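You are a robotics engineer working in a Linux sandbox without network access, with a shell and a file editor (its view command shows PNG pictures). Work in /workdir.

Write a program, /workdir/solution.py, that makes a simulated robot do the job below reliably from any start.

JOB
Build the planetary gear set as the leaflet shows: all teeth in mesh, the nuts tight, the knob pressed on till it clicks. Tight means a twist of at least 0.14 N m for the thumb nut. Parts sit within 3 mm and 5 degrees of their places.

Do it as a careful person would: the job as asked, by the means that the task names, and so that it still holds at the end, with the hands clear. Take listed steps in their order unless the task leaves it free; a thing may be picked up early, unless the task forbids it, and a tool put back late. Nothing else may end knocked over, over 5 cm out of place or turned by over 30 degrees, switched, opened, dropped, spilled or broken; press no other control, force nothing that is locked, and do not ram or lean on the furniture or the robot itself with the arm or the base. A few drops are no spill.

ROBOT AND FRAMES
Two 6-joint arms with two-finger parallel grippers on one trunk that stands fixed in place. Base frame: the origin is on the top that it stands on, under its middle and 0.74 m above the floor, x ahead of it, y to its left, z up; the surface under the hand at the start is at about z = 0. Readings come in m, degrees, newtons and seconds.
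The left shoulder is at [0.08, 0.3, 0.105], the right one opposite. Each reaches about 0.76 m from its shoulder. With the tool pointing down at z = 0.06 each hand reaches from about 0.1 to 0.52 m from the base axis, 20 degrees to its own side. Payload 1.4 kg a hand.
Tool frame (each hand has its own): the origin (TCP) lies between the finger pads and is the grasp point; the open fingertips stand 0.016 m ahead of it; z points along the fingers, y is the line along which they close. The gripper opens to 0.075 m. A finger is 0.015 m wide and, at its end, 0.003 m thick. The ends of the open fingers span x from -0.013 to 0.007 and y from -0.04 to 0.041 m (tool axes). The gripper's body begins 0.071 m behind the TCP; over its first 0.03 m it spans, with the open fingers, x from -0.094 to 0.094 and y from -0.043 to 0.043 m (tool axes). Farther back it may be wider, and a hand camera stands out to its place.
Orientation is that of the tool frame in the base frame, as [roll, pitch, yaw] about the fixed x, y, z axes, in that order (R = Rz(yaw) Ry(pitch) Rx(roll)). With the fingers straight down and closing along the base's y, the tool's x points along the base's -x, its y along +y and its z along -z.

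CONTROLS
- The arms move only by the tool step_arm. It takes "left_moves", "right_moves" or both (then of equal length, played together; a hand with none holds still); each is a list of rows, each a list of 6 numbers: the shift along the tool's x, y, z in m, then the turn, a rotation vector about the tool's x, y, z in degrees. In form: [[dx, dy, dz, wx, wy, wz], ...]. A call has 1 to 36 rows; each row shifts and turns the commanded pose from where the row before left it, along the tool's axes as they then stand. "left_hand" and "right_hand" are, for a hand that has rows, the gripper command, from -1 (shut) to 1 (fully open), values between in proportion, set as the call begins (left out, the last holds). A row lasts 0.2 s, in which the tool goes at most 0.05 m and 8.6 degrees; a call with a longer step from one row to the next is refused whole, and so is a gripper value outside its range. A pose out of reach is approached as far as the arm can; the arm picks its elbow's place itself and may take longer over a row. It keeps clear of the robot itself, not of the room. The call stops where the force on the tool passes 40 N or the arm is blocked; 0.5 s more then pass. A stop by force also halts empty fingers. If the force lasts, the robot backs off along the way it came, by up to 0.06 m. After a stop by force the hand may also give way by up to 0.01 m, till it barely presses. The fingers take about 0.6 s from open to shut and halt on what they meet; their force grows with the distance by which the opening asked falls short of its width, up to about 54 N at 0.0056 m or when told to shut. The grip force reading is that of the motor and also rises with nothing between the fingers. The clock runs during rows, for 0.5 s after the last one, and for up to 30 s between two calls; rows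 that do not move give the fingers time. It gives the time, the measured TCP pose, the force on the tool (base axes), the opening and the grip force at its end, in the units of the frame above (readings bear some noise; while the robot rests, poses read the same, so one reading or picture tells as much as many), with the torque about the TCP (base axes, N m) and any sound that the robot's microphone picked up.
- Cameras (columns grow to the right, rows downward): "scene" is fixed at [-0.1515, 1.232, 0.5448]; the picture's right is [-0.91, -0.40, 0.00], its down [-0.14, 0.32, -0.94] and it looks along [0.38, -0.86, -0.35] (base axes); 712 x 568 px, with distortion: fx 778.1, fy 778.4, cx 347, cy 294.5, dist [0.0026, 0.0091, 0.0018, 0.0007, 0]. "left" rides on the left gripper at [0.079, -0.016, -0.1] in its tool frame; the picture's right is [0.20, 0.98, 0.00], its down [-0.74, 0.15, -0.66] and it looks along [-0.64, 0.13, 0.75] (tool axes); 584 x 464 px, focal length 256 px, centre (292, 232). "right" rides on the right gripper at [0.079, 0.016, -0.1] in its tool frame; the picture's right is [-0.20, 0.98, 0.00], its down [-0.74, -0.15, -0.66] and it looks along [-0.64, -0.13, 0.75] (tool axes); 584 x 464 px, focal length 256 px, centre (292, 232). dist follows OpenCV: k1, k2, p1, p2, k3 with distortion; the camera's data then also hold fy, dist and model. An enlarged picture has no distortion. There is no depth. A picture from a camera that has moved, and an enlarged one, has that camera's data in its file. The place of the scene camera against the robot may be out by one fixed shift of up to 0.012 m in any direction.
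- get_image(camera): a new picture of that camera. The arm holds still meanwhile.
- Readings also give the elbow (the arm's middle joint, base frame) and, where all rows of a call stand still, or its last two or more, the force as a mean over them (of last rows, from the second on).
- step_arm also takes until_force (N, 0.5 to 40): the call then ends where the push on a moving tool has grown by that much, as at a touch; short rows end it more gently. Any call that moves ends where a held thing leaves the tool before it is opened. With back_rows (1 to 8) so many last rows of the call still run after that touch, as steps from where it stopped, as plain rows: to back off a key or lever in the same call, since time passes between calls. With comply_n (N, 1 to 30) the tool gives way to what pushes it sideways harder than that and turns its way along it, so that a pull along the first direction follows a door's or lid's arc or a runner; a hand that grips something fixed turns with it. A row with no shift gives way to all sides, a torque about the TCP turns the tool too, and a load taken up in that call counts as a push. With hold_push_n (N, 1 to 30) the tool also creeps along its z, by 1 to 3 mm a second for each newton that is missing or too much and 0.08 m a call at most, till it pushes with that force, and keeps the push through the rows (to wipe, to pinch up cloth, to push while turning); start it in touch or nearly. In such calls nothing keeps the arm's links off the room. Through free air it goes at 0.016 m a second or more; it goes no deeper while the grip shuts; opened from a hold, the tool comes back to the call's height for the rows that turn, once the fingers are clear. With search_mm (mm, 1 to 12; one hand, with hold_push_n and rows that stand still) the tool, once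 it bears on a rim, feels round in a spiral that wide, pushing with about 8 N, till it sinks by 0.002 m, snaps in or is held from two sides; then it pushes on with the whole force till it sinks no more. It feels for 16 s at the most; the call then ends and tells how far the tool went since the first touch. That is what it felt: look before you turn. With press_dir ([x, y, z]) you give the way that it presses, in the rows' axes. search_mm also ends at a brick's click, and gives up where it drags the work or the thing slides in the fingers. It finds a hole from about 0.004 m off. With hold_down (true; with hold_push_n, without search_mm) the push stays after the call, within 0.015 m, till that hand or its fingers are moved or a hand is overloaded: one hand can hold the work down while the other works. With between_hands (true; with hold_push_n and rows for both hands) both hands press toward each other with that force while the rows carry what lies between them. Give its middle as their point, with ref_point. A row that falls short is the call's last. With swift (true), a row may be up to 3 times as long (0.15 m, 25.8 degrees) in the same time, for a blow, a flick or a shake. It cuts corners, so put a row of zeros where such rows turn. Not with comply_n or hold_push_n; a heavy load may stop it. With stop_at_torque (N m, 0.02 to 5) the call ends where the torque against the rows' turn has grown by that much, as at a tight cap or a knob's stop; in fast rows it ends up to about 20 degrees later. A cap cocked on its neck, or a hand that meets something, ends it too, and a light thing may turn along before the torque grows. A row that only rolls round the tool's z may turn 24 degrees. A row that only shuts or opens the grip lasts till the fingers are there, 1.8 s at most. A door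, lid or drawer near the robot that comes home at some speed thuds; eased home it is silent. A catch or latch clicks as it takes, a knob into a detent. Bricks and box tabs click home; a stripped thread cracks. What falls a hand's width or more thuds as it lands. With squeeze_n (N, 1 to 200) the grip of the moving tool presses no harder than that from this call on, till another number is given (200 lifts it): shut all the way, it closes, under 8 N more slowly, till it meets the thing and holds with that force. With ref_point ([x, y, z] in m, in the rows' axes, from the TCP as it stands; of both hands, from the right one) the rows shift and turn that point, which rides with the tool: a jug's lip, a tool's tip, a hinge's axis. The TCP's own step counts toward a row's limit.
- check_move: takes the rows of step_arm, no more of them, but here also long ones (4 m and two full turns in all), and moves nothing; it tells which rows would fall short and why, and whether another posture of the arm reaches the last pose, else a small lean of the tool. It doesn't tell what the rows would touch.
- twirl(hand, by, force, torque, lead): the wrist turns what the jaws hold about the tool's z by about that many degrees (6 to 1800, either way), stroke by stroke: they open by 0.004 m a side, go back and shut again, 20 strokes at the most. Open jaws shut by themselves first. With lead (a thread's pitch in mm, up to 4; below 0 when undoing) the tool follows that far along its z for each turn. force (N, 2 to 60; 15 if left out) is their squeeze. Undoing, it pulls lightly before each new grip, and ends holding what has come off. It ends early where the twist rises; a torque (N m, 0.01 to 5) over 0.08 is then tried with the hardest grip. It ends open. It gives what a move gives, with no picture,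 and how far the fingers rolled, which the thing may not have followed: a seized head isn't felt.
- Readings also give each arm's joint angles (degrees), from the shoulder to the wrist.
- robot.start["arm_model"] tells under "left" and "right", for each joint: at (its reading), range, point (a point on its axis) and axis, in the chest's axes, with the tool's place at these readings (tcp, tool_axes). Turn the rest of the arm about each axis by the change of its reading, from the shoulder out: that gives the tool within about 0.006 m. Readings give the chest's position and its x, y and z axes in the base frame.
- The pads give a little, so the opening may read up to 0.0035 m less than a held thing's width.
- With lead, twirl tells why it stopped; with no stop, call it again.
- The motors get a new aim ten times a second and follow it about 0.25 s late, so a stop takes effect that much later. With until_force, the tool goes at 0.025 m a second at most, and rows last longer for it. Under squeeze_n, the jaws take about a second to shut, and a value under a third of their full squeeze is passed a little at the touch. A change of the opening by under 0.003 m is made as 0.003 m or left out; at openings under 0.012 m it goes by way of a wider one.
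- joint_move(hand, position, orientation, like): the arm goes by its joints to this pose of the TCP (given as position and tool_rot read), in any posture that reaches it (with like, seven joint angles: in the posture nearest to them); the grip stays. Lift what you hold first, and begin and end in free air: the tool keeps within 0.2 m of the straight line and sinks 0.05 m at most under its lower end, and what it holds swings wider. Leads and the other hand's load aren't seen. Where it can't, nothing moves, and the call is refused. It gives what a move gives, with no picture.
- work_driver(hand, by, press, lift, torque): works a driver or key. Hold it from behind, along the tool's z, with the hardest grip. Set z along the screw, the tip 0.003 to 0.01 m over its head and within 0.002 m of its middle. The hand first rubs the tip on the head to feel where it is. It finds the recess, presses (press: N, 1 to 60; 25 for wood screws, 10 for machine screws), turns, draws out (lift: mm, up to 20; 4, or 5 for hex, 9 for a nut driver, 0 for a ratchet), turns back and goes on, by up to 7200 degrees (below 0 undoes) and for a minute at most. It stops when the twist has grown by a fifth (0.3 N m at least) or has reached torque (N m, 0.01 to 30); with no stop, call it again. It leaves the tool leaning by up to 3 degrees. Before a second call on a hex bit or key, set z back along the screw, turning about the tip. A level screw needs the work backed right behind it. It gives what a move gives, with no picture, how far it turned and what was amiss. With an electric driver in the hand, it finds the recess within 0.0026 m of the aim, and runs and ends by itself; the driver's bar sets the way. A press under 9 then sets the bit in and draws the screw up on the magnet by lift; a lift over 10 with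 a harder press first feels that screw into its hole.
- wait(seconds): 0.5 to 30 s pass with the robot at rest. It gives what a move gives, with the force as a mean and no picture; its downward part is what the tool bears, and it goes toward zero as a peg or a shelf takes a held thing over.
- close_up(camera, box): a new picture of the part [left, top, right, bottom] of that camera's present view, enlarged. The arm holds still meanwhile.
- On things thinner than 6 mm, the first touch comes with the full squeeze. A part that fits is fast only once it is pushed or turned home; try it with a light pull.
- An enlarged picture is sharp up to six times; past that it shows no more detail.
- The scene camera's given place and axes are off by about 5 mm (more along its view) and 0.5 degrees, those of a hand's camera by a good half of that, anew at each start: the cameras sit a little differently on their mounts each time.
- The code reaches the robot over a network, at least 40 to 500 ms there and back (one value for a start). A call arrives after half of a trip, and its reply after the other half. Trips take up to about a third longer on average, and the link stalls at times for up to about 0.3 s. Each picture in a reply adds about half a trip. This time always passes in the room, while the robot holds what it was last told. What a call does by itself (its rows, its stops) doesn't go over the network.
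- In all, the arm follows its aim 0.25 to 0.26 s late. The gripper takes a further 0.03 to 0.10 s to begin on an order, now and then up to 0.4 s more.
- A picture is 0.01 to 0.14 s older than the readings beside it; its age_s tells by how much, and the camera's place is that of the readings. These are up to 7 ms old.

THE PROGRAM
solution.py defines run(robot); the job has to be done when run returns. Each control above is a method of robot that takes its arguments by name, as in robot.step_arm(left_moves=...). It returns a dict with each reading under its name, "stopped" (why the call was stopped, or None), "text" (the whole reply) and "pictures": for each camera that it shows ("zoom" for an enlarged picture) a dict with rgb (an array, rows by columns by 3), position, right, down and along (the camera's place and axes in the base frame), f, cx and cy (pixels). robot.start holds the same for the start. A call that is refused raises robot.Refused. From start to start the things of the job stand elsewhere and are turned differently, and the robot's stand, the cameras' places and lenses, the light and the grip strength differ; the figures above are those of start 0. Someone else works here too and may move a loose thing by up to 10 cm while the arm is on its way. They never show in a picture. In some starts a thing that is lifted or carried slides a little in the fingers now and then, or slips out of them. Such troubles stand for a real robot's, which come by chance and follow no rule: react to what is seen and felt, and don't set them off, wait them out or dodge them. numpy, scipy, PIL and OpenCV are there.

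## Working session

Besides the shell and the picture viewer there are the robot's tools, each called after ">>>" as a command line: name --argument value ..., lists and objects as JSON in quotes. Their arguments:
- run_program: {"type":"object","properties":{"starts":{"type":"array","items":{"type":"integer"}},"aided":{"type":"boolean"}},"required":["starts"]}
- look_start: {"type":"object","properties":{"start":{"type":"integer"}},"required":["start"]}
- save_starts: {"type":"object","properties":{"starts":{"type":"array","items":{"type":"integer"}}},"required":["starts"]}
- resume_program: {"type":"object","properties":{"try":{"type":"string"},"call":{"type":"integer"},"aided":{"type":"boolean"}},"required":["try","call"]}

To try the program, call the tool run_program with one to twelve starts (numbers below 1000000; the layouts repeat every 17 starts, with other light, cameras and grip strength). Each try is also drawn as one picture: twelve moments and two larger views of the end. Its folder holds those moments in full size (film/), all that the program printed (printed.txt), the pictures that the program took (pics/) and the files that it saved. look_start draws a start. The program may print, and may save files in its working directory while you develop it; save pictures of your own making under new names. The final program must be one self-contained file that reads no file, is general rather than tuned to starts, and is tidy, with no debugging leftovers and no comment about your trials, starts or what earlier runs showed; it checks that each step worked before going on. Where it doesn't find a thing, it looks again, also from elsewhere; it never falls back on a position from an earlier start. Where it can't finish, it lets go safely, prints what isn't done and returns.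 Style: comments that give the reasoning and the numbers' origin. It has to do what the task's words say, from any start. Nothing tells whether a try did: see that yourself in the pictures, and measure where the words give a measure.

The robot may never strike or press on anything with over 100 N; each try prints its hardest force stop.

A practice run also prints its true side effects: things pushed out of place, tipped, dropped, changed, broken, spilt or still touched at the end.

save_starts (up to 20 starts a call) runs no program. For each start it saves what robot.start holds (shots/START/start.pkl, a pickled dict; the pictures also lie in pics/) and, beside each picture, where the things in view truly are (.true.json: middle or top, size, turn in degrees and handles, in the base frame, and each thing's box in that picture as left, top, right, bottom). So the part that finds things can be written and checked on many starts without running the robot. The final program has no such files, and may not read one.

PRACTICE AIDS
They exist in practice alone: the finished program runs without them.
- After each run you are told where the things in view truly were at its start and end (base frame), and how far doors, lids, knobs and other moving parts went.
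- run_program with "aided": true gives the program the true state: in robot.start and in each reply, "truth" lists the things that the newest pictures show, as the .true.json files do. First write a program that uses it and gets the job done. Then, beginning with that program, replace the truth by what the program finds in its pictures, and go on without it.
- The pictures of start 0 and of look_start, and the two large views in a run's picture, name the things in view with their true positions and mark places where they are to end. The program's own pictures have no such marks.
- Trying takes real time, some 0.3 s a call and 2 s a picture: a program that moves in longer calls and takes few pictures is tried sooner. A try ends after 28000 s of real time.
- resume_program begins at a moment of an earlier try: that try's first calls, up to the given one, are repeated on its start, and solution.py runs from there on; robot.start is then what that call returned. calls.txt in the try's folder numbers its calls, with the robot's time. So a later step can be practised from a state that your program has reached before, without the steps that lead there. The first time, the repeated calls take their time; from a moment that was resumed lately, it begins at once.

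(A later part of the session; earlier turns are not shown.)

```bash
cd /workdir/dev; cat src/50_bench.py src/55_calib.py src/60_world.py
```

```text
# ---------------------------------------------------------------- what stands where, and free paths


SURE = 30  # the weight of a close look: more than that of all sightings from afar


class Thing:
    def __init__(self, shape, pose):
        self.shape, self.pose = shape, pose
        self.votes = {}  # evidence for each kind that it may be
        self.misses = 0  # how often a close look did not bear it out

    @property
    def place(self):
        return self.pose[:2, 3]

    @property
    def weight(self):
        return sum(self.votes.values())

    @property
    def fallen(self):
        return lean_of(self.pose) > rad(45)

    def confirm(self, shape, pose):
        self.shape, self.pose, self.votes = shape, pose, {shape: SURE}
        if not self.fallen:
            self.pose = standing(*self.place, 0, yaw_of(pose))

    def add(self, shape, pose, weight):
        share = weight / (self.weight + weight)
        self.votes[shape] = self.votes.get(shape, 0) + weight
        self.shape = max(self.votes, key=self.votes.get)
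        self.pose = standing(*self.place + share * (pose[:2, 3] - self.place), 0, yaw_of(pose if share > 0.5 else self.pose))


class TableMap:
    """The table from above in cells of 5 mm: how often each was seen, as bare wood, and as printed paper."""

    CELL, CORNER, SIZE = 0.005, np.array([-0.2, -1.0]), (260, 400)

    def __init__(self):
        cells = np.moveaxis(np.indices(self.SIZE), 0, -1)
        self.points = np.dstack([self.CORNER + cells * self.CELL, np.zeros(self.SIZE)])
        self.layers = np.zeros(self.SIZE + (3,), np.float32)

    def add(self, blobs):
        picture, light = blobs.picture, blobs.colours[..., 2]
        strokes = cv2.medianBlur(light, 5) - cv2.blur(light, (9, 9)) < -0.12
        paper = (blobs.other > 0) & (light > -0.7) & (blobs.colours[..., :2].sum(2) > -0.6)
        printed = paper & (cv2.blur((strokes & ~blobs.wood).astype(np.float32), (41, 41)) > 0.03)
        layers = np.dstack([blobs.clear, blobs.wood, printed]).astype(np.float32)
        layers = cv2.remap(layers, picture.project(self.points).astype(np.float32), None, cv2.INTER_NEAREST)
        # Errors of the camera's tilt grow with the square of the range, so near views count for more.
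        self.layers += layers / (norm(self.points - picture.camera[:3, 3], axis=2)[..., None] / 0.5) ** 4

    def shares(self, places):
        """Shares of wood and of print at these places; none where the table was never seen."""
        cells = ((places - self.CORNER) / self.CELL)[..., ::-1].astype(np.float32)
        layers = cv2.remap(self.layers, cells.reshape(-1, cells.shape[-2], 2), None, cv2.INTER_LINEAR)
        return (layers[..., 1:] / (layers[..., :1] + 1e-3)).reshape(places.shape)

    def leaflet(self, stand):
        """The leaflet's foot line: print behind it, wood before it and beside it. It faces the stand."""
        across = np.linspace(-0.48, 0.48, 13) * LEAFLET_WIDTH
        face = np.array([(x, y) for x in (0.004, 0.015, 0.04, 0.09) for y in across])
        front = np.array([(x, y) for x in (-0.006, -0.015, -0.03) for y in across])
        sides = np.array([(x, way * y * LEAFLET_WIDTH) for x in (0.005, 0.02) for y in (0.52, 0.55, 0.6) for way in (-1, 1)])

        def score(places, yaw):
            wood, printed = np.moveaxis(self.shares(places[:, None] + spun(np.vstack([face, front, sides]), yaw)), 2, 0)
            behind, before, beside = np.split(wood, np.cumsum([len(face), len(front)]), axis=1)
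            return printed[:, :len(face)].mean(1) - behind.mean(1) + before.mean(1) + beside.mean(1)

        best = -np.inf, None, None
        for yaw in rad(np.arange(-90, 91, 4)):
            places = stand + spun(grid(0.3, 0.012) + (0.4, 0), yaw)
            scores = score(places, yaw)
            best = max(best, (scores.max(), places[scores.argmax()], yaw), key=lambda found: found[0])
        for yaw in best[2] + rad(np.arange(-4, 4.1, 1)):
            places = best[1] + grid(0.018, 0.003)
            scores = score(places, yaw)
            best = max(best, (scores.max(), places[scores.argmax()], yaw), key=lambda found: found[0])
        return standing(*best[1], 0, best[2]) if best[0] > 1.6 else None


class Room:
    """Measures how clear one arm, with its fingers at this width and this load, is of the given obstacles.

    The robot's own guard keeps its links and hands apart, but knows nothing of the load.
    """

    UPPER = Body((LINKS[0], np.eye(4)))

    def __init__(self, arm, things, robot, width, load=None):
        self.arm, self.obstacles, self.robot = arm, Body(*things, *robot), Body(*robot)
        groups = hand_groups(np.eye(4), width) + [(CAMERA, np.eye(4))]
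        carried = [(load.shape.solids, load.pose)] if load else []
        self.hand, self.ends, self.bulk = Body(*groups, *carried), Body(*groups[:2], *carried).points, Body(*groups[2:]).points
        self.foot = Body((FOOT, shift(*arm.base, 0)))

    def posed(self, q):
        """The upper arm's frame, the tool's frame, and points all over the arm from its elbow on."""
        frames = links(self.arm.side, q + self.arm.offset)
        tool = frames[-1] @ self.arm.skew
        points = [act(tool, self.hand.points)] + [act(pose, link[0].points) for pose, link in zip(frames[1:], LINKS[1:])]
        return frames[0], tool, np.vstack(points)

    def gap(self, q, limit=0.03):
        """Least distance, up to limit: from any obstacle, of the hand's body from the table, of its ends from its own arm."""
        upper, tool, points = self.posed(q)
        gap = min(limit, act(tool, self.bulk)[:, 2].min())
        for body, near in ((self.foot, act(tool, self.ends)), (self.UPPER, act(inv(upper) @ tool, self.ends)),
                           (self.obstacles, points), (self.hand, act(inv(tool), self.obstacles.points))):
            gap = body.distance(near, gap) if gap > -0.004 else gap
        return gap

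    def allows(self, path):
        """Whether the guard would let the arm follow these joint angles. It is asked only near the robot itself."""
        for a, b in zip(path, path[1:]):
            for upper, tool, points in (self.posed(q) for q in np.linspace(a, b, 4)):
                bulk = act(tool, self.bulk)
                if min(self.foot.distance(bulk, 0.05), self.UPPER.distance(act(inv(upper), bulk), 0.03) + 0.02,
                       self.robot.distance(points, 0.05)) < 0.04:
                    return self.arm.permits(path)
        return True

    def height(self, q):
        return act(self.arm.pose_at(q), self.hand.points)[:, 2].min()

    def route(self, goal):
        """Joint-space legs to the goal that keep clear of everything and stay above the loose parts."""
        start = self.arm.q
        gap = min(0.025, self.gap(start), self.gap(goal)) - 0.003
        height = min(0.08, self.height(start), self.height(goal)) - 0.004

        def detours(q):
            raised = [np.r_[q[0], max(q[1] - rad(lift), LEAN_BACK), q[2:]] for lift in (8, 16)]
            return [[]] + [[via] for via in raised + [tucked(q)]] + [[raised[0], tucked(q)]]

        known = {}

        def clear(a, b):
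            key = a.tobytes(), b.tobytes()
            if key not in known:
                count = 2 + int(np.abs((b - a) * (0.5, 0.5, 0.4, 0.25, 0.2, 0.15)).sum() / 0.015)
                shares = sorted(np.arange(1, count + 1) / count, key=lambda share: abs(share - 0.5))
                known[key] = all(self.height(q) > height and self.gap(q, gap + 0.001) > gap for q in a + np.outer(shares, b - a))
            return known[key]

        paths = [[start] + out + back[::-1] + [goal] for out in detours(start) for back in detours(goal)]
        doubtful = None
        for path in sorted(paths, key=lambda path: np.abs(np.diff(path, axis=0)).sum()):
            if all(clear(a, b) for a, b in zip(path, path[1:])):
                if self.allows(path):
                    return path[1:]
                doubtful = doubtful or path[1:]
        return doubtful


def tucked(q):
    """The arm drawn in over its own foot, the hand 0.25 m up: above the parts and short of the leaflet."""
    return np.r_[q[0], LEAN_BACK, rad([90, 85, 90]), q[5]]


# No camera sees what stands behind the arms, so they neither lean far back nor swing far out.
LEAN_BACK, OUTWARD = rad(-15), -60
PARKED = tucked(rad([OUTWARD, 0, 0, 0, 0, 0]))

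# ---------------------------------------------------------------- calibration
# The hands lie some degrees from where they are read. Constant errors of the joint readings and a small
# skew of the hand explain that to about 0.8 mm and 0.25 degrees; views of the stand reveal them.

LOOSE = (0.02, 0.02, 0.04, 0.06, 0.06, 0.15)  # doubt about a pose seen with an uncalibrated arm


def calibrate(arms, fits):
    """Sets the arms' errors so that all these fits of the stand agree, and gives the stand's pose."""
    first = standing(*fits[0].pose[:2, 3], 0, yaw_of(fits[0].pose))
    floor = np.diag(np.square([0.0008] * 3 + [0.004] * 3))
    weights = [np.linalg.cholesky(np.linalg.inv(4 * np.linalg.inv(fit.information + np.eye(6)) + floor)).T for fit in fits]
    doubt = np.tile([0.035] * 6 + [0.002] * 3 + [0.007] * 3, len(arms))

    def misses(x):
        for arm, errors in zip(arms, x[3:].reshape(-1, 12)):
            arm.offset, arm.skew = errors[:6], to_pose(errors[6:])
        view = inv(first @ standing(x[0], x[1], 0, x[2]))
        return np.concatenate([weight @ to_vector(view @ fit.pose) for weight, fit in zip(weights, fits)] + [x[3:] / doubt])

    start = np.concatenate([np.zeros(3)] + [np.r_[arm.offset, to_vector(arm.skew)] for arm in arms])
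    x = least_squares(misses, start, x_scale=0.01, loss="soft_l1", f_scale=2, max_nfev=15).x
    misses(x)
    return first @ standing(x[0], x[1], 0, x[2])


def fit_stand_anyhow(picture, pose, cover=()):
    """The square plate leaves four ways for the posts to stand: all are fitted, the best first."""
    fits = [Fit(picture, STAND, pose @ turn(2, k * TAU / 4), LOOSE, cover, reach=0.02) for k in range(4)]
    fits = [Fit(picture, STAND, fit.pose, LOOSE, cover, reach=0.005) for fit in fits]
    return sorted(fits, key=lambda fit: -fit.quality)


def measure_mount(arm):
    """Finds the open fingertips in their own camera, which sits some millimetres off its given place."""
    shape, doubt = jaws_shape(arm.width), [0.003] * 3 + [0.001] * 3
    given = inv(arm.given_mount)
    picture = photograph(arm, act(arm.camera @ given, shape.lines[:, :3] * (1.5, 1.25, 1.5)))
    fit = Fit(picture, shape, picture.camera @ given, doubt, None, search=0.009, reach=0.004)
    fit = Fit(picture, shape, fit.pose, doubt, None)
    if fit.quality > arm.mount_quality:
        # The camera stays where the calibration has it; it is the tool that moves.
        arm.skew, arm.mount, arm.mount_quality = arm.skew @ arm.mount @ fit.seen, inv(fit.seen), fit.quality


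def viewpoints(room, target, chance, count):
    """Random joint angles, well clear of everything, from which the target shows above the fingertips."""
    arm, sight, found = room.arm, np.array([0, -0.45, 1]) / np.hypot(0.45, 1), []
    for _ in range(4000):
        rotation = hand_pose((0, 0, 0), chance.uniform(0, TAU), chance.uniform(-0.3, 0.8)) @ turn(0, chance.uniform(-0.5, 0.5))
        distance = chance.uniform(0.2, 0.3 + 0.4 * norm(target[:2] - arm.base))
        pose = frame(position=target - act(rotation @ arm.mount, distance * sight)) @ rotation
        q = arm.joints(pose, rad(8)) if pose[2, 3] > 0.13 and len(found) < count else None
        if q is not None and q[1] > LEAN_BACK and room.gap(q, 0.04) >= 0.04:
            found.append((q, distance))
    return found


def telling_views(room, stand, chance, count):
    """Joint angles for views of the stand, each picked for what it adds to the knowledge of the arm's errors."""
    arm, views = room.arm, []
    for q, distance in viewpoints(room, stand[:3, 3] + 0.03 * UP, chance, 120):
        seen = inv(stand) @ arm.pose_at(q)
        nudged = [arm.pose_at(q + 1e-4 * unit) for unit in np.eye(6)]
        nudged += [arm.pose_at(q) @ to_pose(1e-4 * unit) for unit in np.eye(6)]
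        nudged += [standing(*1e-4 * unit) @ arm.pose_at(q) for unit in np.eye(4)[[0, 1, 3]]]
        slopes = np.array([to_vector(inv(stand) @ other @ inv(seen)) for other in nudged]).T / 1e-4
        views.append((q, slopes / np.array([0.0008] * 3 + [0.004] * 3)[:, None] * min(1, 0.27 / distance)))
    known, picked = np.diag(1 / np.square([0.035] * 6 + [0.002] * 3 + [0.007] * 3 + [0.1] * 3)), []
    while views and len(picked) < count:
        q, slopes = views.pop(int(np.argmax([np.linalg.slogdet(known + slopes.T @ slopes)[1] for _, slopes in views])))
        known += slopes.T @ slopes
        picked.append(q)
    return sorted(picked, key=lambda q: q[5])


# ---------------------------------------------------------------- the bench as a whole


class Bench:
    """What is known of the bench, and the arms' ways across it."""

    def __init__(self, robot):
        self.arms = [Arm(robot, name) for name in ("left", "right")]  # after the survey, the builder comes first
        self.stand = self.leaflet = None
        self.loose = []  # things on the table
        self.built = []  # things on the stand, with poses in the stand's frame
        self.table, self.tints = TableMap(), {}
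        self.stale = False  # whether things were taken since the table was mapped
        self.chance = np.random.default_rng(0)

    @property
    def builder(self):
        return self.arms[0]

    def other(self, arm):
        return self.arms[arm is self.arms[0]]

    def work(self):
        """The stand and what is on it."""
        return [(STAND.solids, self.stand)] + [(thing.shape.solids, self.stand @ thing.pose) for thing in self.built]

    def cover(self, arm):
        """Whatever may hide a part of the work from this arm's camera."""
        return self.work() + ([(arm.load.shape.solids, arm.pose @ arm.load.pose)] if arm.load else [])

    def around(self, without=None):
        """The loose things, but for faint sightings and those that are only a piece of something much surer."""
        def piece(thing):
            return any(whole.weight > 4 * thing.weight and norm(whole.place - thing.place) < whole.shape.radius + 0.005
                       for whole in self.loose)
        return [thing for thing in self.loose if thing is not without and thing.weight > 0.03 and not piece(thing)]

    def spare(self, shape):
        """The likeliest things of this kind, as many as the kit has left."""
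        things = sorted([thing for thing in self.around() if thing.shape is shape], key=lambda thing: (thing.misses, -thing.weight))
        return things[:KIT[shape] - sum(thing.shape is shape for thing in self.built)]

    def surplus(self):
        """The sightings that the kit has no part for."""
        return [thing for thing in self.around() if thing not in self.spare(thing.shape)]

    def weed(self):
        """Forgets the weak ones among those, such as gleams on the wood; tells whether there were any."""
        weak = [thing for thing in self.surplus() if thing.weight < 2]
        for thing in weak:
            thing.votes = {}
        return bool(weak)

    def reconsider(self, shape):
        """A missing part may have been taken for one of another kind. This renames the likeliest, for a close look."""
        strays = [thing for thing in self.surplus() if thing.shape in FALLS and 0.3 < thing.weight < SURE and not thing.misses]
        for thing in sorted(strays, key=lambda thing: (thing.shape.colour != shape.colour, -thing.weight))[:1]:
            thing.shape, thing.votes = shape, {shape: thing.weight}

    def room(self, arm, width, load=None, without=None):
        other = self.other(arm)
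        things = self.work() + [(LEAFLET, self.leaflet)] * (self.leaflet is not None)
        things += [(thing.shape.solids, thing.pose) for thing in self.around(without)]
        robot = [(TRUNK, np.eye(4)), (FOOT, shift(*other.base, 0))] + list(zip(LINKS, links(other.side, PARKED + other.offset)))
        return Room(arm, things, robot + hand_groups(other.pose_at(PARKED), other.width), width, load)

    def travel(self, arm, q, opening=None):
        """Moves an arm through free air. Only one arm is out at a time."""
        if q is not PARKED:
            self.park(self.other(arm))
        path = None if q is None else self.room(arm, max(arm.width, opening or 0), arm.load).route(q)
        if path is None:
            raise Trouble("the %s arm has no free way" % arm.name)
        arm.follow(path, rest=2, opening=opening)
        if (np.abs(to_vector(inv(arm.pose_at(q)) @ arm.pose)) > [0.03] * 3 + [rad(8)] * 3).any():
            raise Trouble("the %s arm fell short" % arm.name)

    def reach(self, arm, pose, opening=None):
        self.travel(arm, arm.joints(pose, 0), opening)

    def park(self, arm):
        if np.abs(arm.q - PARKED).max() > rad(8):
            self.travel(arm, PARKED)

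    def sweep(self, arm):
        """Pictures of the arm's side of the table, from high over its foot, looking left and then right of it."""
        pictures = []
        for each in self.arms:
            self.park(each)
        for roll, azimuths in ((-100, range(OUTWARD, 61, 20)), (80, range(90, OUTWARD, -20))):
            for azimuth in azimuths:
                arm.follow([tucked(rad([azimuth, 0, 0, 0, 0, roll]))], rest=1)
                pictures.append(overview(arm))
        arm.follow([PARKED])
        self.tints[arm.name] = wood_tint(pictures)
        return pictures

    def blobs(self, picture):
        return Blobs(picture, self.tints[picture.arm.name])

    def notice(self, pictures):
        """Adds these pictures to the map of the table, and what they show to the loose things."""
        sightings = []
        for picture in pictures:
            blobs, eye = self.blobs(picture), picture.camera[:3, 3]
            self.table.add(blobs)
            for shape, pose, overlap in blobs.things():
                # A sighting counts for more the better it matches, the nearer the camera and the nearer the stand.
                offset = act(inv(self.stand), pose[:3, 3])
                weight = overlap ** 4 * min(1, (0.45 / norm(pose[:3, 3] - eye)) ** 4) * np.exp(-(norm(offset) / 0.65) ** 6)
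                if shape is not STAND and np.abs(offset).max() > 0.08 and norm(pose[:2, 3] - picture.arm.base) < 0.9:
                    sightings.append((shape, pose, weight))
        for shape, pose, weight in sorted(sightings, key=lambda sighting: -sighting[2]):
            gaps = [norm(thing.place - pose[:2, 3]) / (0.012 + 0.7 * min(shape.radius, thing.shape.radius)) for thing in self.loose]
            if min(gaps, default=2) > 1:
                self.loose.append(Thing(shape, pose))
                gaps.append(0)
            self.loose[np.argmin(gaps)].add(shape, pose, weight + 1e-9)
        LOG('things', [(t.shape.name[:5], (t.place * 1e3).round().astype(int).tolist(), round(float(t.weight), 2)) for t in self.around()])

    def chart(self, pictures):
        self.table, self.loose = TableMap(), []
        self.notice(pictures)
        self.leaflet = self.table.leaflet(self.stand[:2, 3])

    def look_at(self, arm, place):
        """A wide picture of a place from one of its nearer and steeper viewpoints, another one each time."""
        views = viewpoints(self.room(arm, arm.width, arm.load), np.r_[place, 0], self.chance, 12)
        if not views:
            raise Trouble("the %s arm can't look there" % arm.name)
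        self.travel(arm, min(views, key=lambda view: abs(view[1] - 0.33) - 0.2 * (arm.pose_at(view[0]) @ arm.mount)[2, 3] / view[1])[0])
        picture = overview(arm)
        LOG('look', picture=picture)
        return picture

    def look_round(self, place, count=2):
        arm = min(self.arms, key=lambda arm: norm(arm.base - place) + 0.15 * (arm is not self.builder))
        self.notice([self.look_at(arm, place) for _ in range(count)])

    def search(self, round_number):
        """Looks for things again: by sweeps as at first, and in every other round from close by, all round the stand."""
        if round_number % 2 == 0:
            self.notice([picture for arm in self.arms for picture in self.sweep(arm)])
            return
        places = self.stand[:2, 3] + np.vstack([circle(0.17, 6), circle(0.4, 10)])
        for place in places[self.table.shares(places[:, None] + circle(0.06, 8))[..., 0].max(1) > 0.5]:
            with contextlib.suppress(Trouble):
                self.look_round(place, 1)

    def survey(self):
        """Finds everything, and with the stand as a gauge, the errors of both arms."""
        for arm in self.arms:
            measure_mount(arm)
            arm.follow([tucked(arm.q * (1, 0, 0, 0, 0, 0)), PARKED])
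        pictures, fits = [], []
        while not fits:
            if len(pictures) > 70:
                raise Trouble("the stand is not to be seen")
            pictures += [picture for arm in self.arms for picture in self.sweep(arm)]
            fits = [fit_stand_anyhow(picture, pose)[0] for picture in pictures
                    for shape, pose, _ in self.blobs(picture).things() if shape is STAND]
            fits = sorted([fit for fit in fits if fit.quality > 0.75], key=lambda fit: -fit.quality * fit.count)
        fits = [fit for fit in fits if (np.abs(to_vector(inv(fits[0].pose) @ fit.pose)) < [0.15] * 3 + [0.4] * 3).all()]
        self.stand = calibrate(self.arms, fits)
        self.arms.sort(key=lambda arm: norm(arm.base - self.stand[:2, 3]))
        self.chart(pictures)
        for arm in self.arms:
            for q in telling_views(self.room(arm, FULL_OPENING), self.stand, self.chance, 8):
                with contextlib.suppress(Trouble):
                    self.travel(arm, q)
                if arm.mount_quality < 0.9:
                    measure_mount(arm)
                known = sum(fit.picture.arm is arm for fit in fits) > 1
                picture = photograph(arm, surroundings(STAND, self.stand, 0.01 if known else 0.06))
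                fit = Fit(picture, STAND, self.stand, LOOSE, search=0.02 if known else 0.06, reach=0.01)
                fit = Fit(picture, STAND, fit.pose, LOOSE, reach=0.003)
                LOG('view', arm.name, fit=fit)
                if fit.quality > 0.7:
                    fits.append(fit)
                    self.stand = calibrate(self.arms, fits)
            self.park(arm)
        self.chart(pictures)

    def view_stand(self, arm):
        """The stand's pose as this arm sees it from where it is: its remaining errors cancel near here."""
        for search in (0.004, 0.01):
            picture = photograph(arm, surroundings(STAND, self.stand, -0.02))
            fit = Fit(picture, STAND, self.stand, (0.003, 0.003, 0.002, 0.004, 0.004, 0.02), self.cover(arm)[1:], search)
            LOG('stand', to_vector(inv(self.stand) @ fit.pose) * 1e3, fit=fit)
            if fit.quality > 0.5:
                self.stand = standing(*fit.pose[:2, 3], 0, yaw_of(fit.pose))
                return fit.pose
        raise Astray("the stand is not where it was")

    def find_stand(self):
        """Finds the stand again, with what is on it, within 0.1 m of where it was."""
        for _ in range(3):
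            picture, fits = self.look_at(self.builder, self.stand[:2, 3]), []
            for offset in np.vstack([(0, 0), circle(0.07, 6)]):
                pose = shift(*offset, 0) @ self.stand
                for search, reach in ((0.045, 0.012), (0, 0.005), (0, 0.002)):
                    cover = [(thing.shape.solids, pose @ thing.pose) for thing in self.built]
                    fit = Fit(picture, STAND, pose, (0.02, 0.02, 0.003, 0.006, 0.006, 0.15), cover, search, reach)
                    pose = standing(*fit.pose[:2, 3], 0, yaw_of(fit.pose))
                fits.append((fit.quality * (fit.count > 80), pose, fit))
            quality, pose, fit = max(fits, key=lambda found: found[0])
            LOG('found stand', to_vector(inv(self.stand) @ pose) * 1e3, fit=fit)
            if quality > 0.6:
                self.stand = pose
                return
        raise Trouble("the stand is not to be seen")
```

```bash
cd /workdir/dev; cat src/30_shapes.py; cat build.sh sol_full.py drive.py
```

```text
# ---------------------------------------------------------------- shapes
# Every thing is a few convex solids (for its outline, for what it hides and for collisions)
# and a set of edges (for fitting it to pictures).

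FACES = 18  # planes per solid: 16 sides, top and bottom


def lifted(outline, z):
    return np.c_[outline, np.full(len(outline), z)]


def circle(radius, count=16, centre=(0, 0)):
    return centre + polar(radius, np.arange(count) * TAU / count)


def rectangle(x0, x1, y0, y1):
    return np.array([[x0, y0], [x1, y0], [x1, y1], [x0, y1]])


def spun(outline, angle):
    return np.asarray(outline) @ turn(2, angle)[:2, :2].T


def traced(corners, spacing, closed=True):
    """Points along a polyline, each with its direction: rows of six numbers."""
    corners = np.vstack([corners, corners[:1]]) if closed else np.asarray(corners)
    legs = np.diff(corners, axis=0)
    lengths = norm(legs, axis=1)
    ends = np.cumsum(lengths)
    count = max(3, round(ends[-1] / spacing))
    along = (np.arange(count) + 0.5) * ends[-1] / count
    leg = np.searchsorted(ends, along)
    direction = legs[leg] / lengths[leg, None]
    return np.c_[corners[leg + 1] - direction * (ends[leg] - along)[:, None], direction]


class Solid:
    """The convex body between two matching outlines in space."""

    def __init__(self, bottom, top):
        self.corners = np.vstack([bottom, top])
        planes = np.unique(ConvexHull(self.corners).equations.round(6), axis=0)
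        self.planes = np.resize(planes, (FACES, 4))
        spacing = max(0.006, np.ptp(self.corners, axis=0).max() / 12)
        levels = np.linspace(0, 1, 2 + int(norm(top - bottom, axis=1).max() / spacing))
        rims = [bottom + share * (top - bottom) for share in levels]
        self.points = np.vstack([traced(rim, spacing)[:, :3] for rim in rims] + (rims if len(top) == 4 else []))


def prism(outline, z0, z1):
    return Solid(lifted(outline, z0), lifted(outline, z1))


class Body:
    """Solids put in their places: built from pairs of a list of solids and a pose."""

    def __init__(self, *groups):
        placed = [(solid, pose) for solids, pose in groups for solid in solids]
        self.corners = [act(pose, solid.corners) for solid, pose in placed]
        self.points = np.vstack([act(pose, solid.points) for solid, pose in placed])
        self.planes = np.array([solid.planes @ inv(pose) for solid, pose in placed], np.float32)
        self.low = np.array([corners.min(0) for corners in self.corners])
        self.high = np.array([corners.max(0) for corners in self.corners])
        self.bottom, self.top = self.low[:, 2].min(), self.high[:, 2].max()

    def hides(self, points, eye):
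        """Which points lie behind or inside the body. It is shrunk a little, so as not to hide its own edges."""
        normals, levels = self.planes[..., :3], self.planes[..., 3] + 0.0003
        start = normals @ points.T.astype(np.float32) + levels[..., None]
        slope = (normals @ eye.astype(np.float32) + levels)[..., None] - start
        crossing = -start / np.where(slope == 0, 1e-9, slope)
        enter = np.where(slope < 0, crossing, 0).max(1)
        leave = np.where(slope >= 0, crossing, 1).min(1)
        return (enter < leave).any(0)

    def distance(self, points, limit):
        """Least distance of the points from the body (never overrated), up to limit."""
        least = limit
        near = (self.low < points.max(0) + limit).all(1) & (self.high > points.min(0) - limit).all(1)
        for k in np.flatnonzero(near):
            close = points[((points > self.low[k] - limit) & (points < self.high[k] + limit)).all(1)]
            if len(close):
                least = min(least, (close @ self.planes[k, :, :3].T + self.planes[k, :, 3]).max(1).min())
        return least


class Shape:
    """A kind of thing, standing on z = 0. It looks the same after a turn by period (0: after any turn)."""

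    def __init__(self, name, colour, period=0.0):
        self.name, self.colour, self.period = name, colour, period
        self.solids, self.cylinders, self.lines = [], [], np.zeros((0, 6))
        self.screens = []  # what hides its own edges: finer than the solids where it has teeth

    def line(self, outline, z, closed=True):
        spacing = np.clip(np.ptp(outline, axis=0).max() / 14, 0.0012, 0.005)
        self.lines = np.vstack([self.lines, traced(lifted(outline, z), spacing, closed)])
        return self

    def rim(self, radius, z, centre=(0, 0)):
        return self.line(circle(radius, 120, centre), z)

    def block(self, outline, z0, z1):
        self.solids.append(prism(outline, z0, z1))
        self.screens.append(self.solids[-1])
        return self

    def cylinder(self, radius, z0, z1, centre=(0, 0)):
        self.cylinders.append((np.array(centre), radius, z0, z1))
        return self.block(circle(radius, 16, centre), z0, z1)

    def barrel(self, radius, z0, z1):
        return self.cylinder(radius, z0, z1).rim(radius, z0).rim(radius, z1)

    def lobed(self, radius, depth, z0, z1):
        """A grip with a wavy outline, one wave to a period."""
        angle = np.linspace(0, TAU, 240, endpoint=False)
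        outline = polar(radius + depth * np.cos(angle * TAU / self.period), angle)
        for z in (z0, z1):
            self.lines = np.vstack([self.lines, traced(lifted(outline, z), radius / 16)])
        return self.block(circle(radius, 16), z0, z1)

    def teeth(self, radii, halves):
        """One tooth to a period, of these half widths at these radii (root first), 12 mm high with roof-shaped ends."""
        side, low, high = np.c_[radii, halves], 0.0016, 0.0104
        outline = np.vstack([side, side[::-1] * (1, -1)])
        outward = radii[-1] > radii[0]
        for angle in np.arange(0, TAU - 0.01, self.period):
            corners = spun(outline, angle)
            ways = [lifted(corners, high)]
            if outward:
                self.screens.append(prism(corners, low, high))
                ways += [lifted(corners, low)] + [[(*tip, low), (*tip, high)] for tip in corners[len(side) - 1:len(side) + 1]]
            self.lines = np.vstack([self.lines] + [traced(way, 0.0025, False) for way in ways])
        if outward:
            self.screens.append(prism(circle(radii[0]), 0, 0.012))
            self.solids.append(prism(circle(radii[-1] - 0.001), 0, 0.012))
        return self

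    def edges(self, eye):
        """The fixed edges, and the flanks of the cylinders as seen from eye."""
        edges = [self.lines]
        for centre, radius, z0, z1 in self.cylinders:
            sight = eye[:2] - centre
            if norm(sight) > 1.5 * radius:
                for way in (-1, 1):
                    flank = centre + polar(radius, bearing_of(sight) + way * np.arccos(radius / norm(sight)))
                    edges.append(traced([[*flank, z0], [*flank, z1]], max(0.0012, (z1 - z0) / 14), False))
        return np.vstack(edges)

    @property
    def height(self):
        return max(solid.corners[:, 2].max() for solid in self.solids)

    @property
    def radius(self):
        return max(norm(solid.corners[:, :2], axis=1).max() for solid in self.solids)

    @property
    def waist(self):
        """The height of the middle of its widest part."""
        return max(self.solids, key=lambda solid: norm(solid.corners[:, :2], axis=1).max()).corners[:, 2].mean()

    def lying(self, lean):
        """Its pose where it touches the table at this lean, with its waist over the origin."""
        pose = turn(1, lean) @ shift(0, 0, -self.waist)
        return shift(0, 0, -Body((self.solids, pose)).bottom) @ pose


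# The measures of the kit, in metres, were taken from close pictures of its parts.
POST_ANGLES = rad([90, 210, 330])
POSTS = polar(0.036, POST_ANGLES)
POST_TOP, PIN_TOP, DISC_TOP = 0.076, 0.0465, 0.014


def stand_shape():
    shape = Shape("stand", "cream", TAU)
    corner = 0.0675 + polar(0.0105, np.linspace(0, TAU / 4, 4))
    plate = np.vstack([spun(corner, k * TAU / 4) for k in range(4)])
    shape.block(plate, 0, 0.0097).line(plate, 0.002).line(plate, 0.0097)
    shape.block(circle(0.0719), 0.0097, DISC_TOP).rim(0.0719, 0.0097).rim(0.0719, DISC_TOP)
    shape.cylinder(0.00383, 0.024, PIN_TOP).rim(0.00296, PIN_TOP)
    for angle, post in zip(POST_ANGLES, POSTS):
        pad = spun(rectangle(-0.070, -0.0576, -0.0108, 0.0108), angle)
        shape.block(pad, DISC_TOP, 0.022).line(pad, 0.022)
        shape.cylinder(0.00383, 0.018, POST_TOP - 0.001, post).rim(0.00296, POST_TOP, post)
    return shape


def ring_shape():
    shape = Shape("ring gear", "teal", TAU / 38).rim(0.06775, 0).rim(0.06775, 0.017).rim(0.0602, 0.017)
    for k in range(16):
        ends = (k + np.array([0, 1, 1, 0])) * TAU / 16
        shape.block(polar(np.array([0.06775, 0.06775, 0.0605, 0.0605]), ends), 0, 0.017)
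    return shape.teeth((0.0602, 0.0547), (0.0042, 0.00115))


def carrier_shape():
    shape = Shape("carrier", "grey", TAU / 3).block(circle(0.019), 0, 0.008).rim(0.01125, 0.008)
    arm = np.vstack([[0.0155, -0.011], (0.036, 0) + polar(0.011, np.linspace(-TAU / 4, TAU / 4, 13)), [0.0155, 0.011]])
    hub = polar(0.019, rad(np.linspace(42, 78, 6)))
    outline = np.vstack([spun(np.vstack([arm, hub]), angle) for angle in POST_ANGLES])
    for angle, post in zip(POST_ANGLES, POSTS):
        shape.block(spun(arm, angle), 0, 0.008).rim(0.0046, 0.008, post)
    return shape.line(outline, 0).line(outline, 0.008)


STAND, RING, CARRIER = stand_shape(), ring_shape(), carrier_shape()
SHORT = Shape("short spacer", "black").barrel(0.00797, 0.0001, 0.0079).rim(0.00485, 0.008)
BEARING = Shape("bearing", "black").barrel(0.011, 0, 0.007).rim(0.00946, 0.007).rim(0.00582, 0.007).rim(0.00457, 0.007)
PLANET = (Shape("planet gear", "yellow", TAU / 14).teeth((0.0169, 0.0206, 0.0234), (0.0025, 0.00235, 0.00095))
          .cylinder(0.01443, 0.012, 0.0215).rim(0.01443, 0.012).rim(0.0143, 0.022).rim(0.0085, 0.022).rim(0.0077, 0.021)
          .rim(0.0112, 0.0002))
SUN = (Shape("sun gear", "red", TAU / 10).teeth((0.0112, 0.0145, 0.0174), (0.0022, 0.0023, 0.0009))
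       .cylinder(0.009, 0.012, 0.0297).rim(0.009, 0.0297).cylinder(0.0055, 0.0297, 0.0368).rim(0.0055, 0.0368).rim(0.00435, 0.038))
LONG = Shape("long spacer", "white").barrel(0.00726, 0, 0.026).rim(0.005, 0.026).rim(0.0042, 0.0252)
LONG_TOP = Shape("long spacer", "white").block(circle(0.0075), 0.025, 0.026)
NUT = (Shape("thumb nut", "black", TAU / 18).block(circle(0.008), 0, 0.0028).lobed(0.01257, 0.00038, 0.0028, 0.01365)
       .rim(0.0055, 0.014).rim(0.0046, 0.014))
KNOB = Shape("knob", "red", TAU / 12).cylinder(0.01, 0, 0.0289).rim(0.01, 0).lobed(0.0207, 0.0014, 0.0289, 0.0414)
KIT = {SHORT: 3, BEARING: 3, PLANET: 3, SUN: 1, RING: 1, LONG: 3, CARRIER: 1, NUT: 3, KNOB: 1}
# The leans, in degrees, at which a part can come to rest after a fall.
FALLS = {SHORT: [90], BEARING: [90], PLANET: [90, 128, 180], SUN: [90, 115], LONG: [90], NUT: [90, 180], KNOB: [69, 90, 180]}


def finger(way):
    """A finger whose pad lies at y = 0: straight on the camera's side, flaring on the other."""
    return Solid(lifted(rectangle(-0.006, 0.0075, 0, way * 0.0025), TIP),
                 lifted(rectangle(-0.055, 0.010, 0, way * 0.021), -0.047))


def jaws_shape(width):
    """The outline of the open fingers' ends, as their camera sees it."""
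    shape = Shape("fingers", "black").block(circle(0.001), -0.2, -0.199)
    for way in (-1, 1):
        y = way * width / 2
        for ends in ([(-0.0082, y, 0.013), (-0.0303, y, -0.019)], [(-0.004, y, TIP), (0.0056, y, TIP)],
                     [(0.0076, y + way * 0.00225, 0.014), (0.0087, y + way * 0.0046, -0.004)]):
            shape.lines = np.vstack([shape.lines, traced(ends, 0.0012, False)])
    return shape


FINGERS = {way: [finger(way)] for way in (-1, 1)}
# The fingers' brackets, their rails and the gripper's body.
PALM = [prism(rectangle(-0.08, -0.042, -0.035, 0.035), -0.06, -0.036),
        prism(rectangle(-0.1, 0.01, -0.043, 0.043), -0.075, -0.054),
        prism(rectangle(-0.094, 0.02, -0.043, 0.043), -0.125, -0.07)]
CAMERA = [prism(rectangle(0.02, 0.094, -0.03, 0.03), -0.125, -0.092)]
# One box round each of upper arm, forearm, wrist motor and roll motor, in the frames that links() gives.
LINKS = [[prism(rectangle(-0.04, 0.04, -0.045, 0.045), 0, 0.3)],
         [prism(rectangle(0, 0.27, -0.04, 0.04), 0.01, 0.1)],
         [prism(rectangle(0.035, 0.112, -0.036, 0.036), -0.04, 0.103)],
         [prism(rectangle(0.03, 0.09, -0.036, 0.036), -0.036, 0.036)]]
# The leaning pole between the arms, the plates that they stand on, and the motor on each plate.
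TRUNK = [prism(circle(0.048, 16, (-0.005, 0.005)), 0, 0.04),
         Solid(lifted(circle(0.04, 16, (-0.005, 0.005)), 0.04), lifted(circle(0.03, 16, (-0.25, 0.005)), 0.6))]
TRUNK += [prism(rectangle(0.022, 0.098, foot - 0.102, foot + 0.102), 0, 0.008) for foot in (-0.3, 0.3)]
FOOT = [prism(circle(0.045), 0, 0.14)]
# The leaflet's easel: its foot line runs along y through the origin, and its board leans back toward +x.
LEAFLET_WIDTH = 0.405
LEAFLET = [Solid(lifted(rectangle(0, 0.2, -0.215, 0.215), 0), lifted(rectangle(0.14, 0.2, -0.215, 0.215), 0.28))]


def hand_groups(tool, width):
    return [(FINGERS[way], tool @ shift(0, way * width / 2, 0)) for way in (-1, 1)] + [(PALM, tool)]

cat /workdir/dev/src/*.py > /workdir/dev/main.py
import sys
sys.path.insert(0,'/workdir/dev')
from drive import *
def run(robot): go(robot,full=True)
"""Development driver: checkpoints before every part, optional shortcuts."""
from harness import *
from main import *
JOBS=[(sh,pl,lv,g,len(P)-k) for sh,P,lv,g in STEPS for k,pl in enumerate(P)]
def go(robot,state=None,full=False,until=19,first=None):
    D=Dev(robot);t0=time.time();cpu=time.process_time()
    try:
        if state: b=D.load(state)
        else: b=Bench(D.robot);b.survey();D.save(b);gather(b)
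        try:
            if first: first(b,D)
            for k,(sh,pl,lv,g,count) in list(enumerate(JOBS))[len(b.built):until]:
                D.save(b);D.LOG('######## job',k,sh.name,'t',b.builder.reply.get('t'),'real',time.time()-t0)
                b.builder.heard='';install(b,sh,shift(*pl,lv),g);th=b.built[-1]
                if sh is NUT and full: persist(b,lambda:screw(b,th),4)
                if sh is KNOB: persist(b,lambda:clicked(b.builder) or press(b,th),4)
            print('done')
        except Trouble as e: print('FAILED at',k,sh.name,e)
        withdraw(b)
    except Exception: print(traceback.format_exc()[-700:]);D.LOG(traceback.format_exc())
    print('calls',D.robot.n,'real %.0f cpu %.0f'%(time.time()-t0,time.process_time()-cpu))
```

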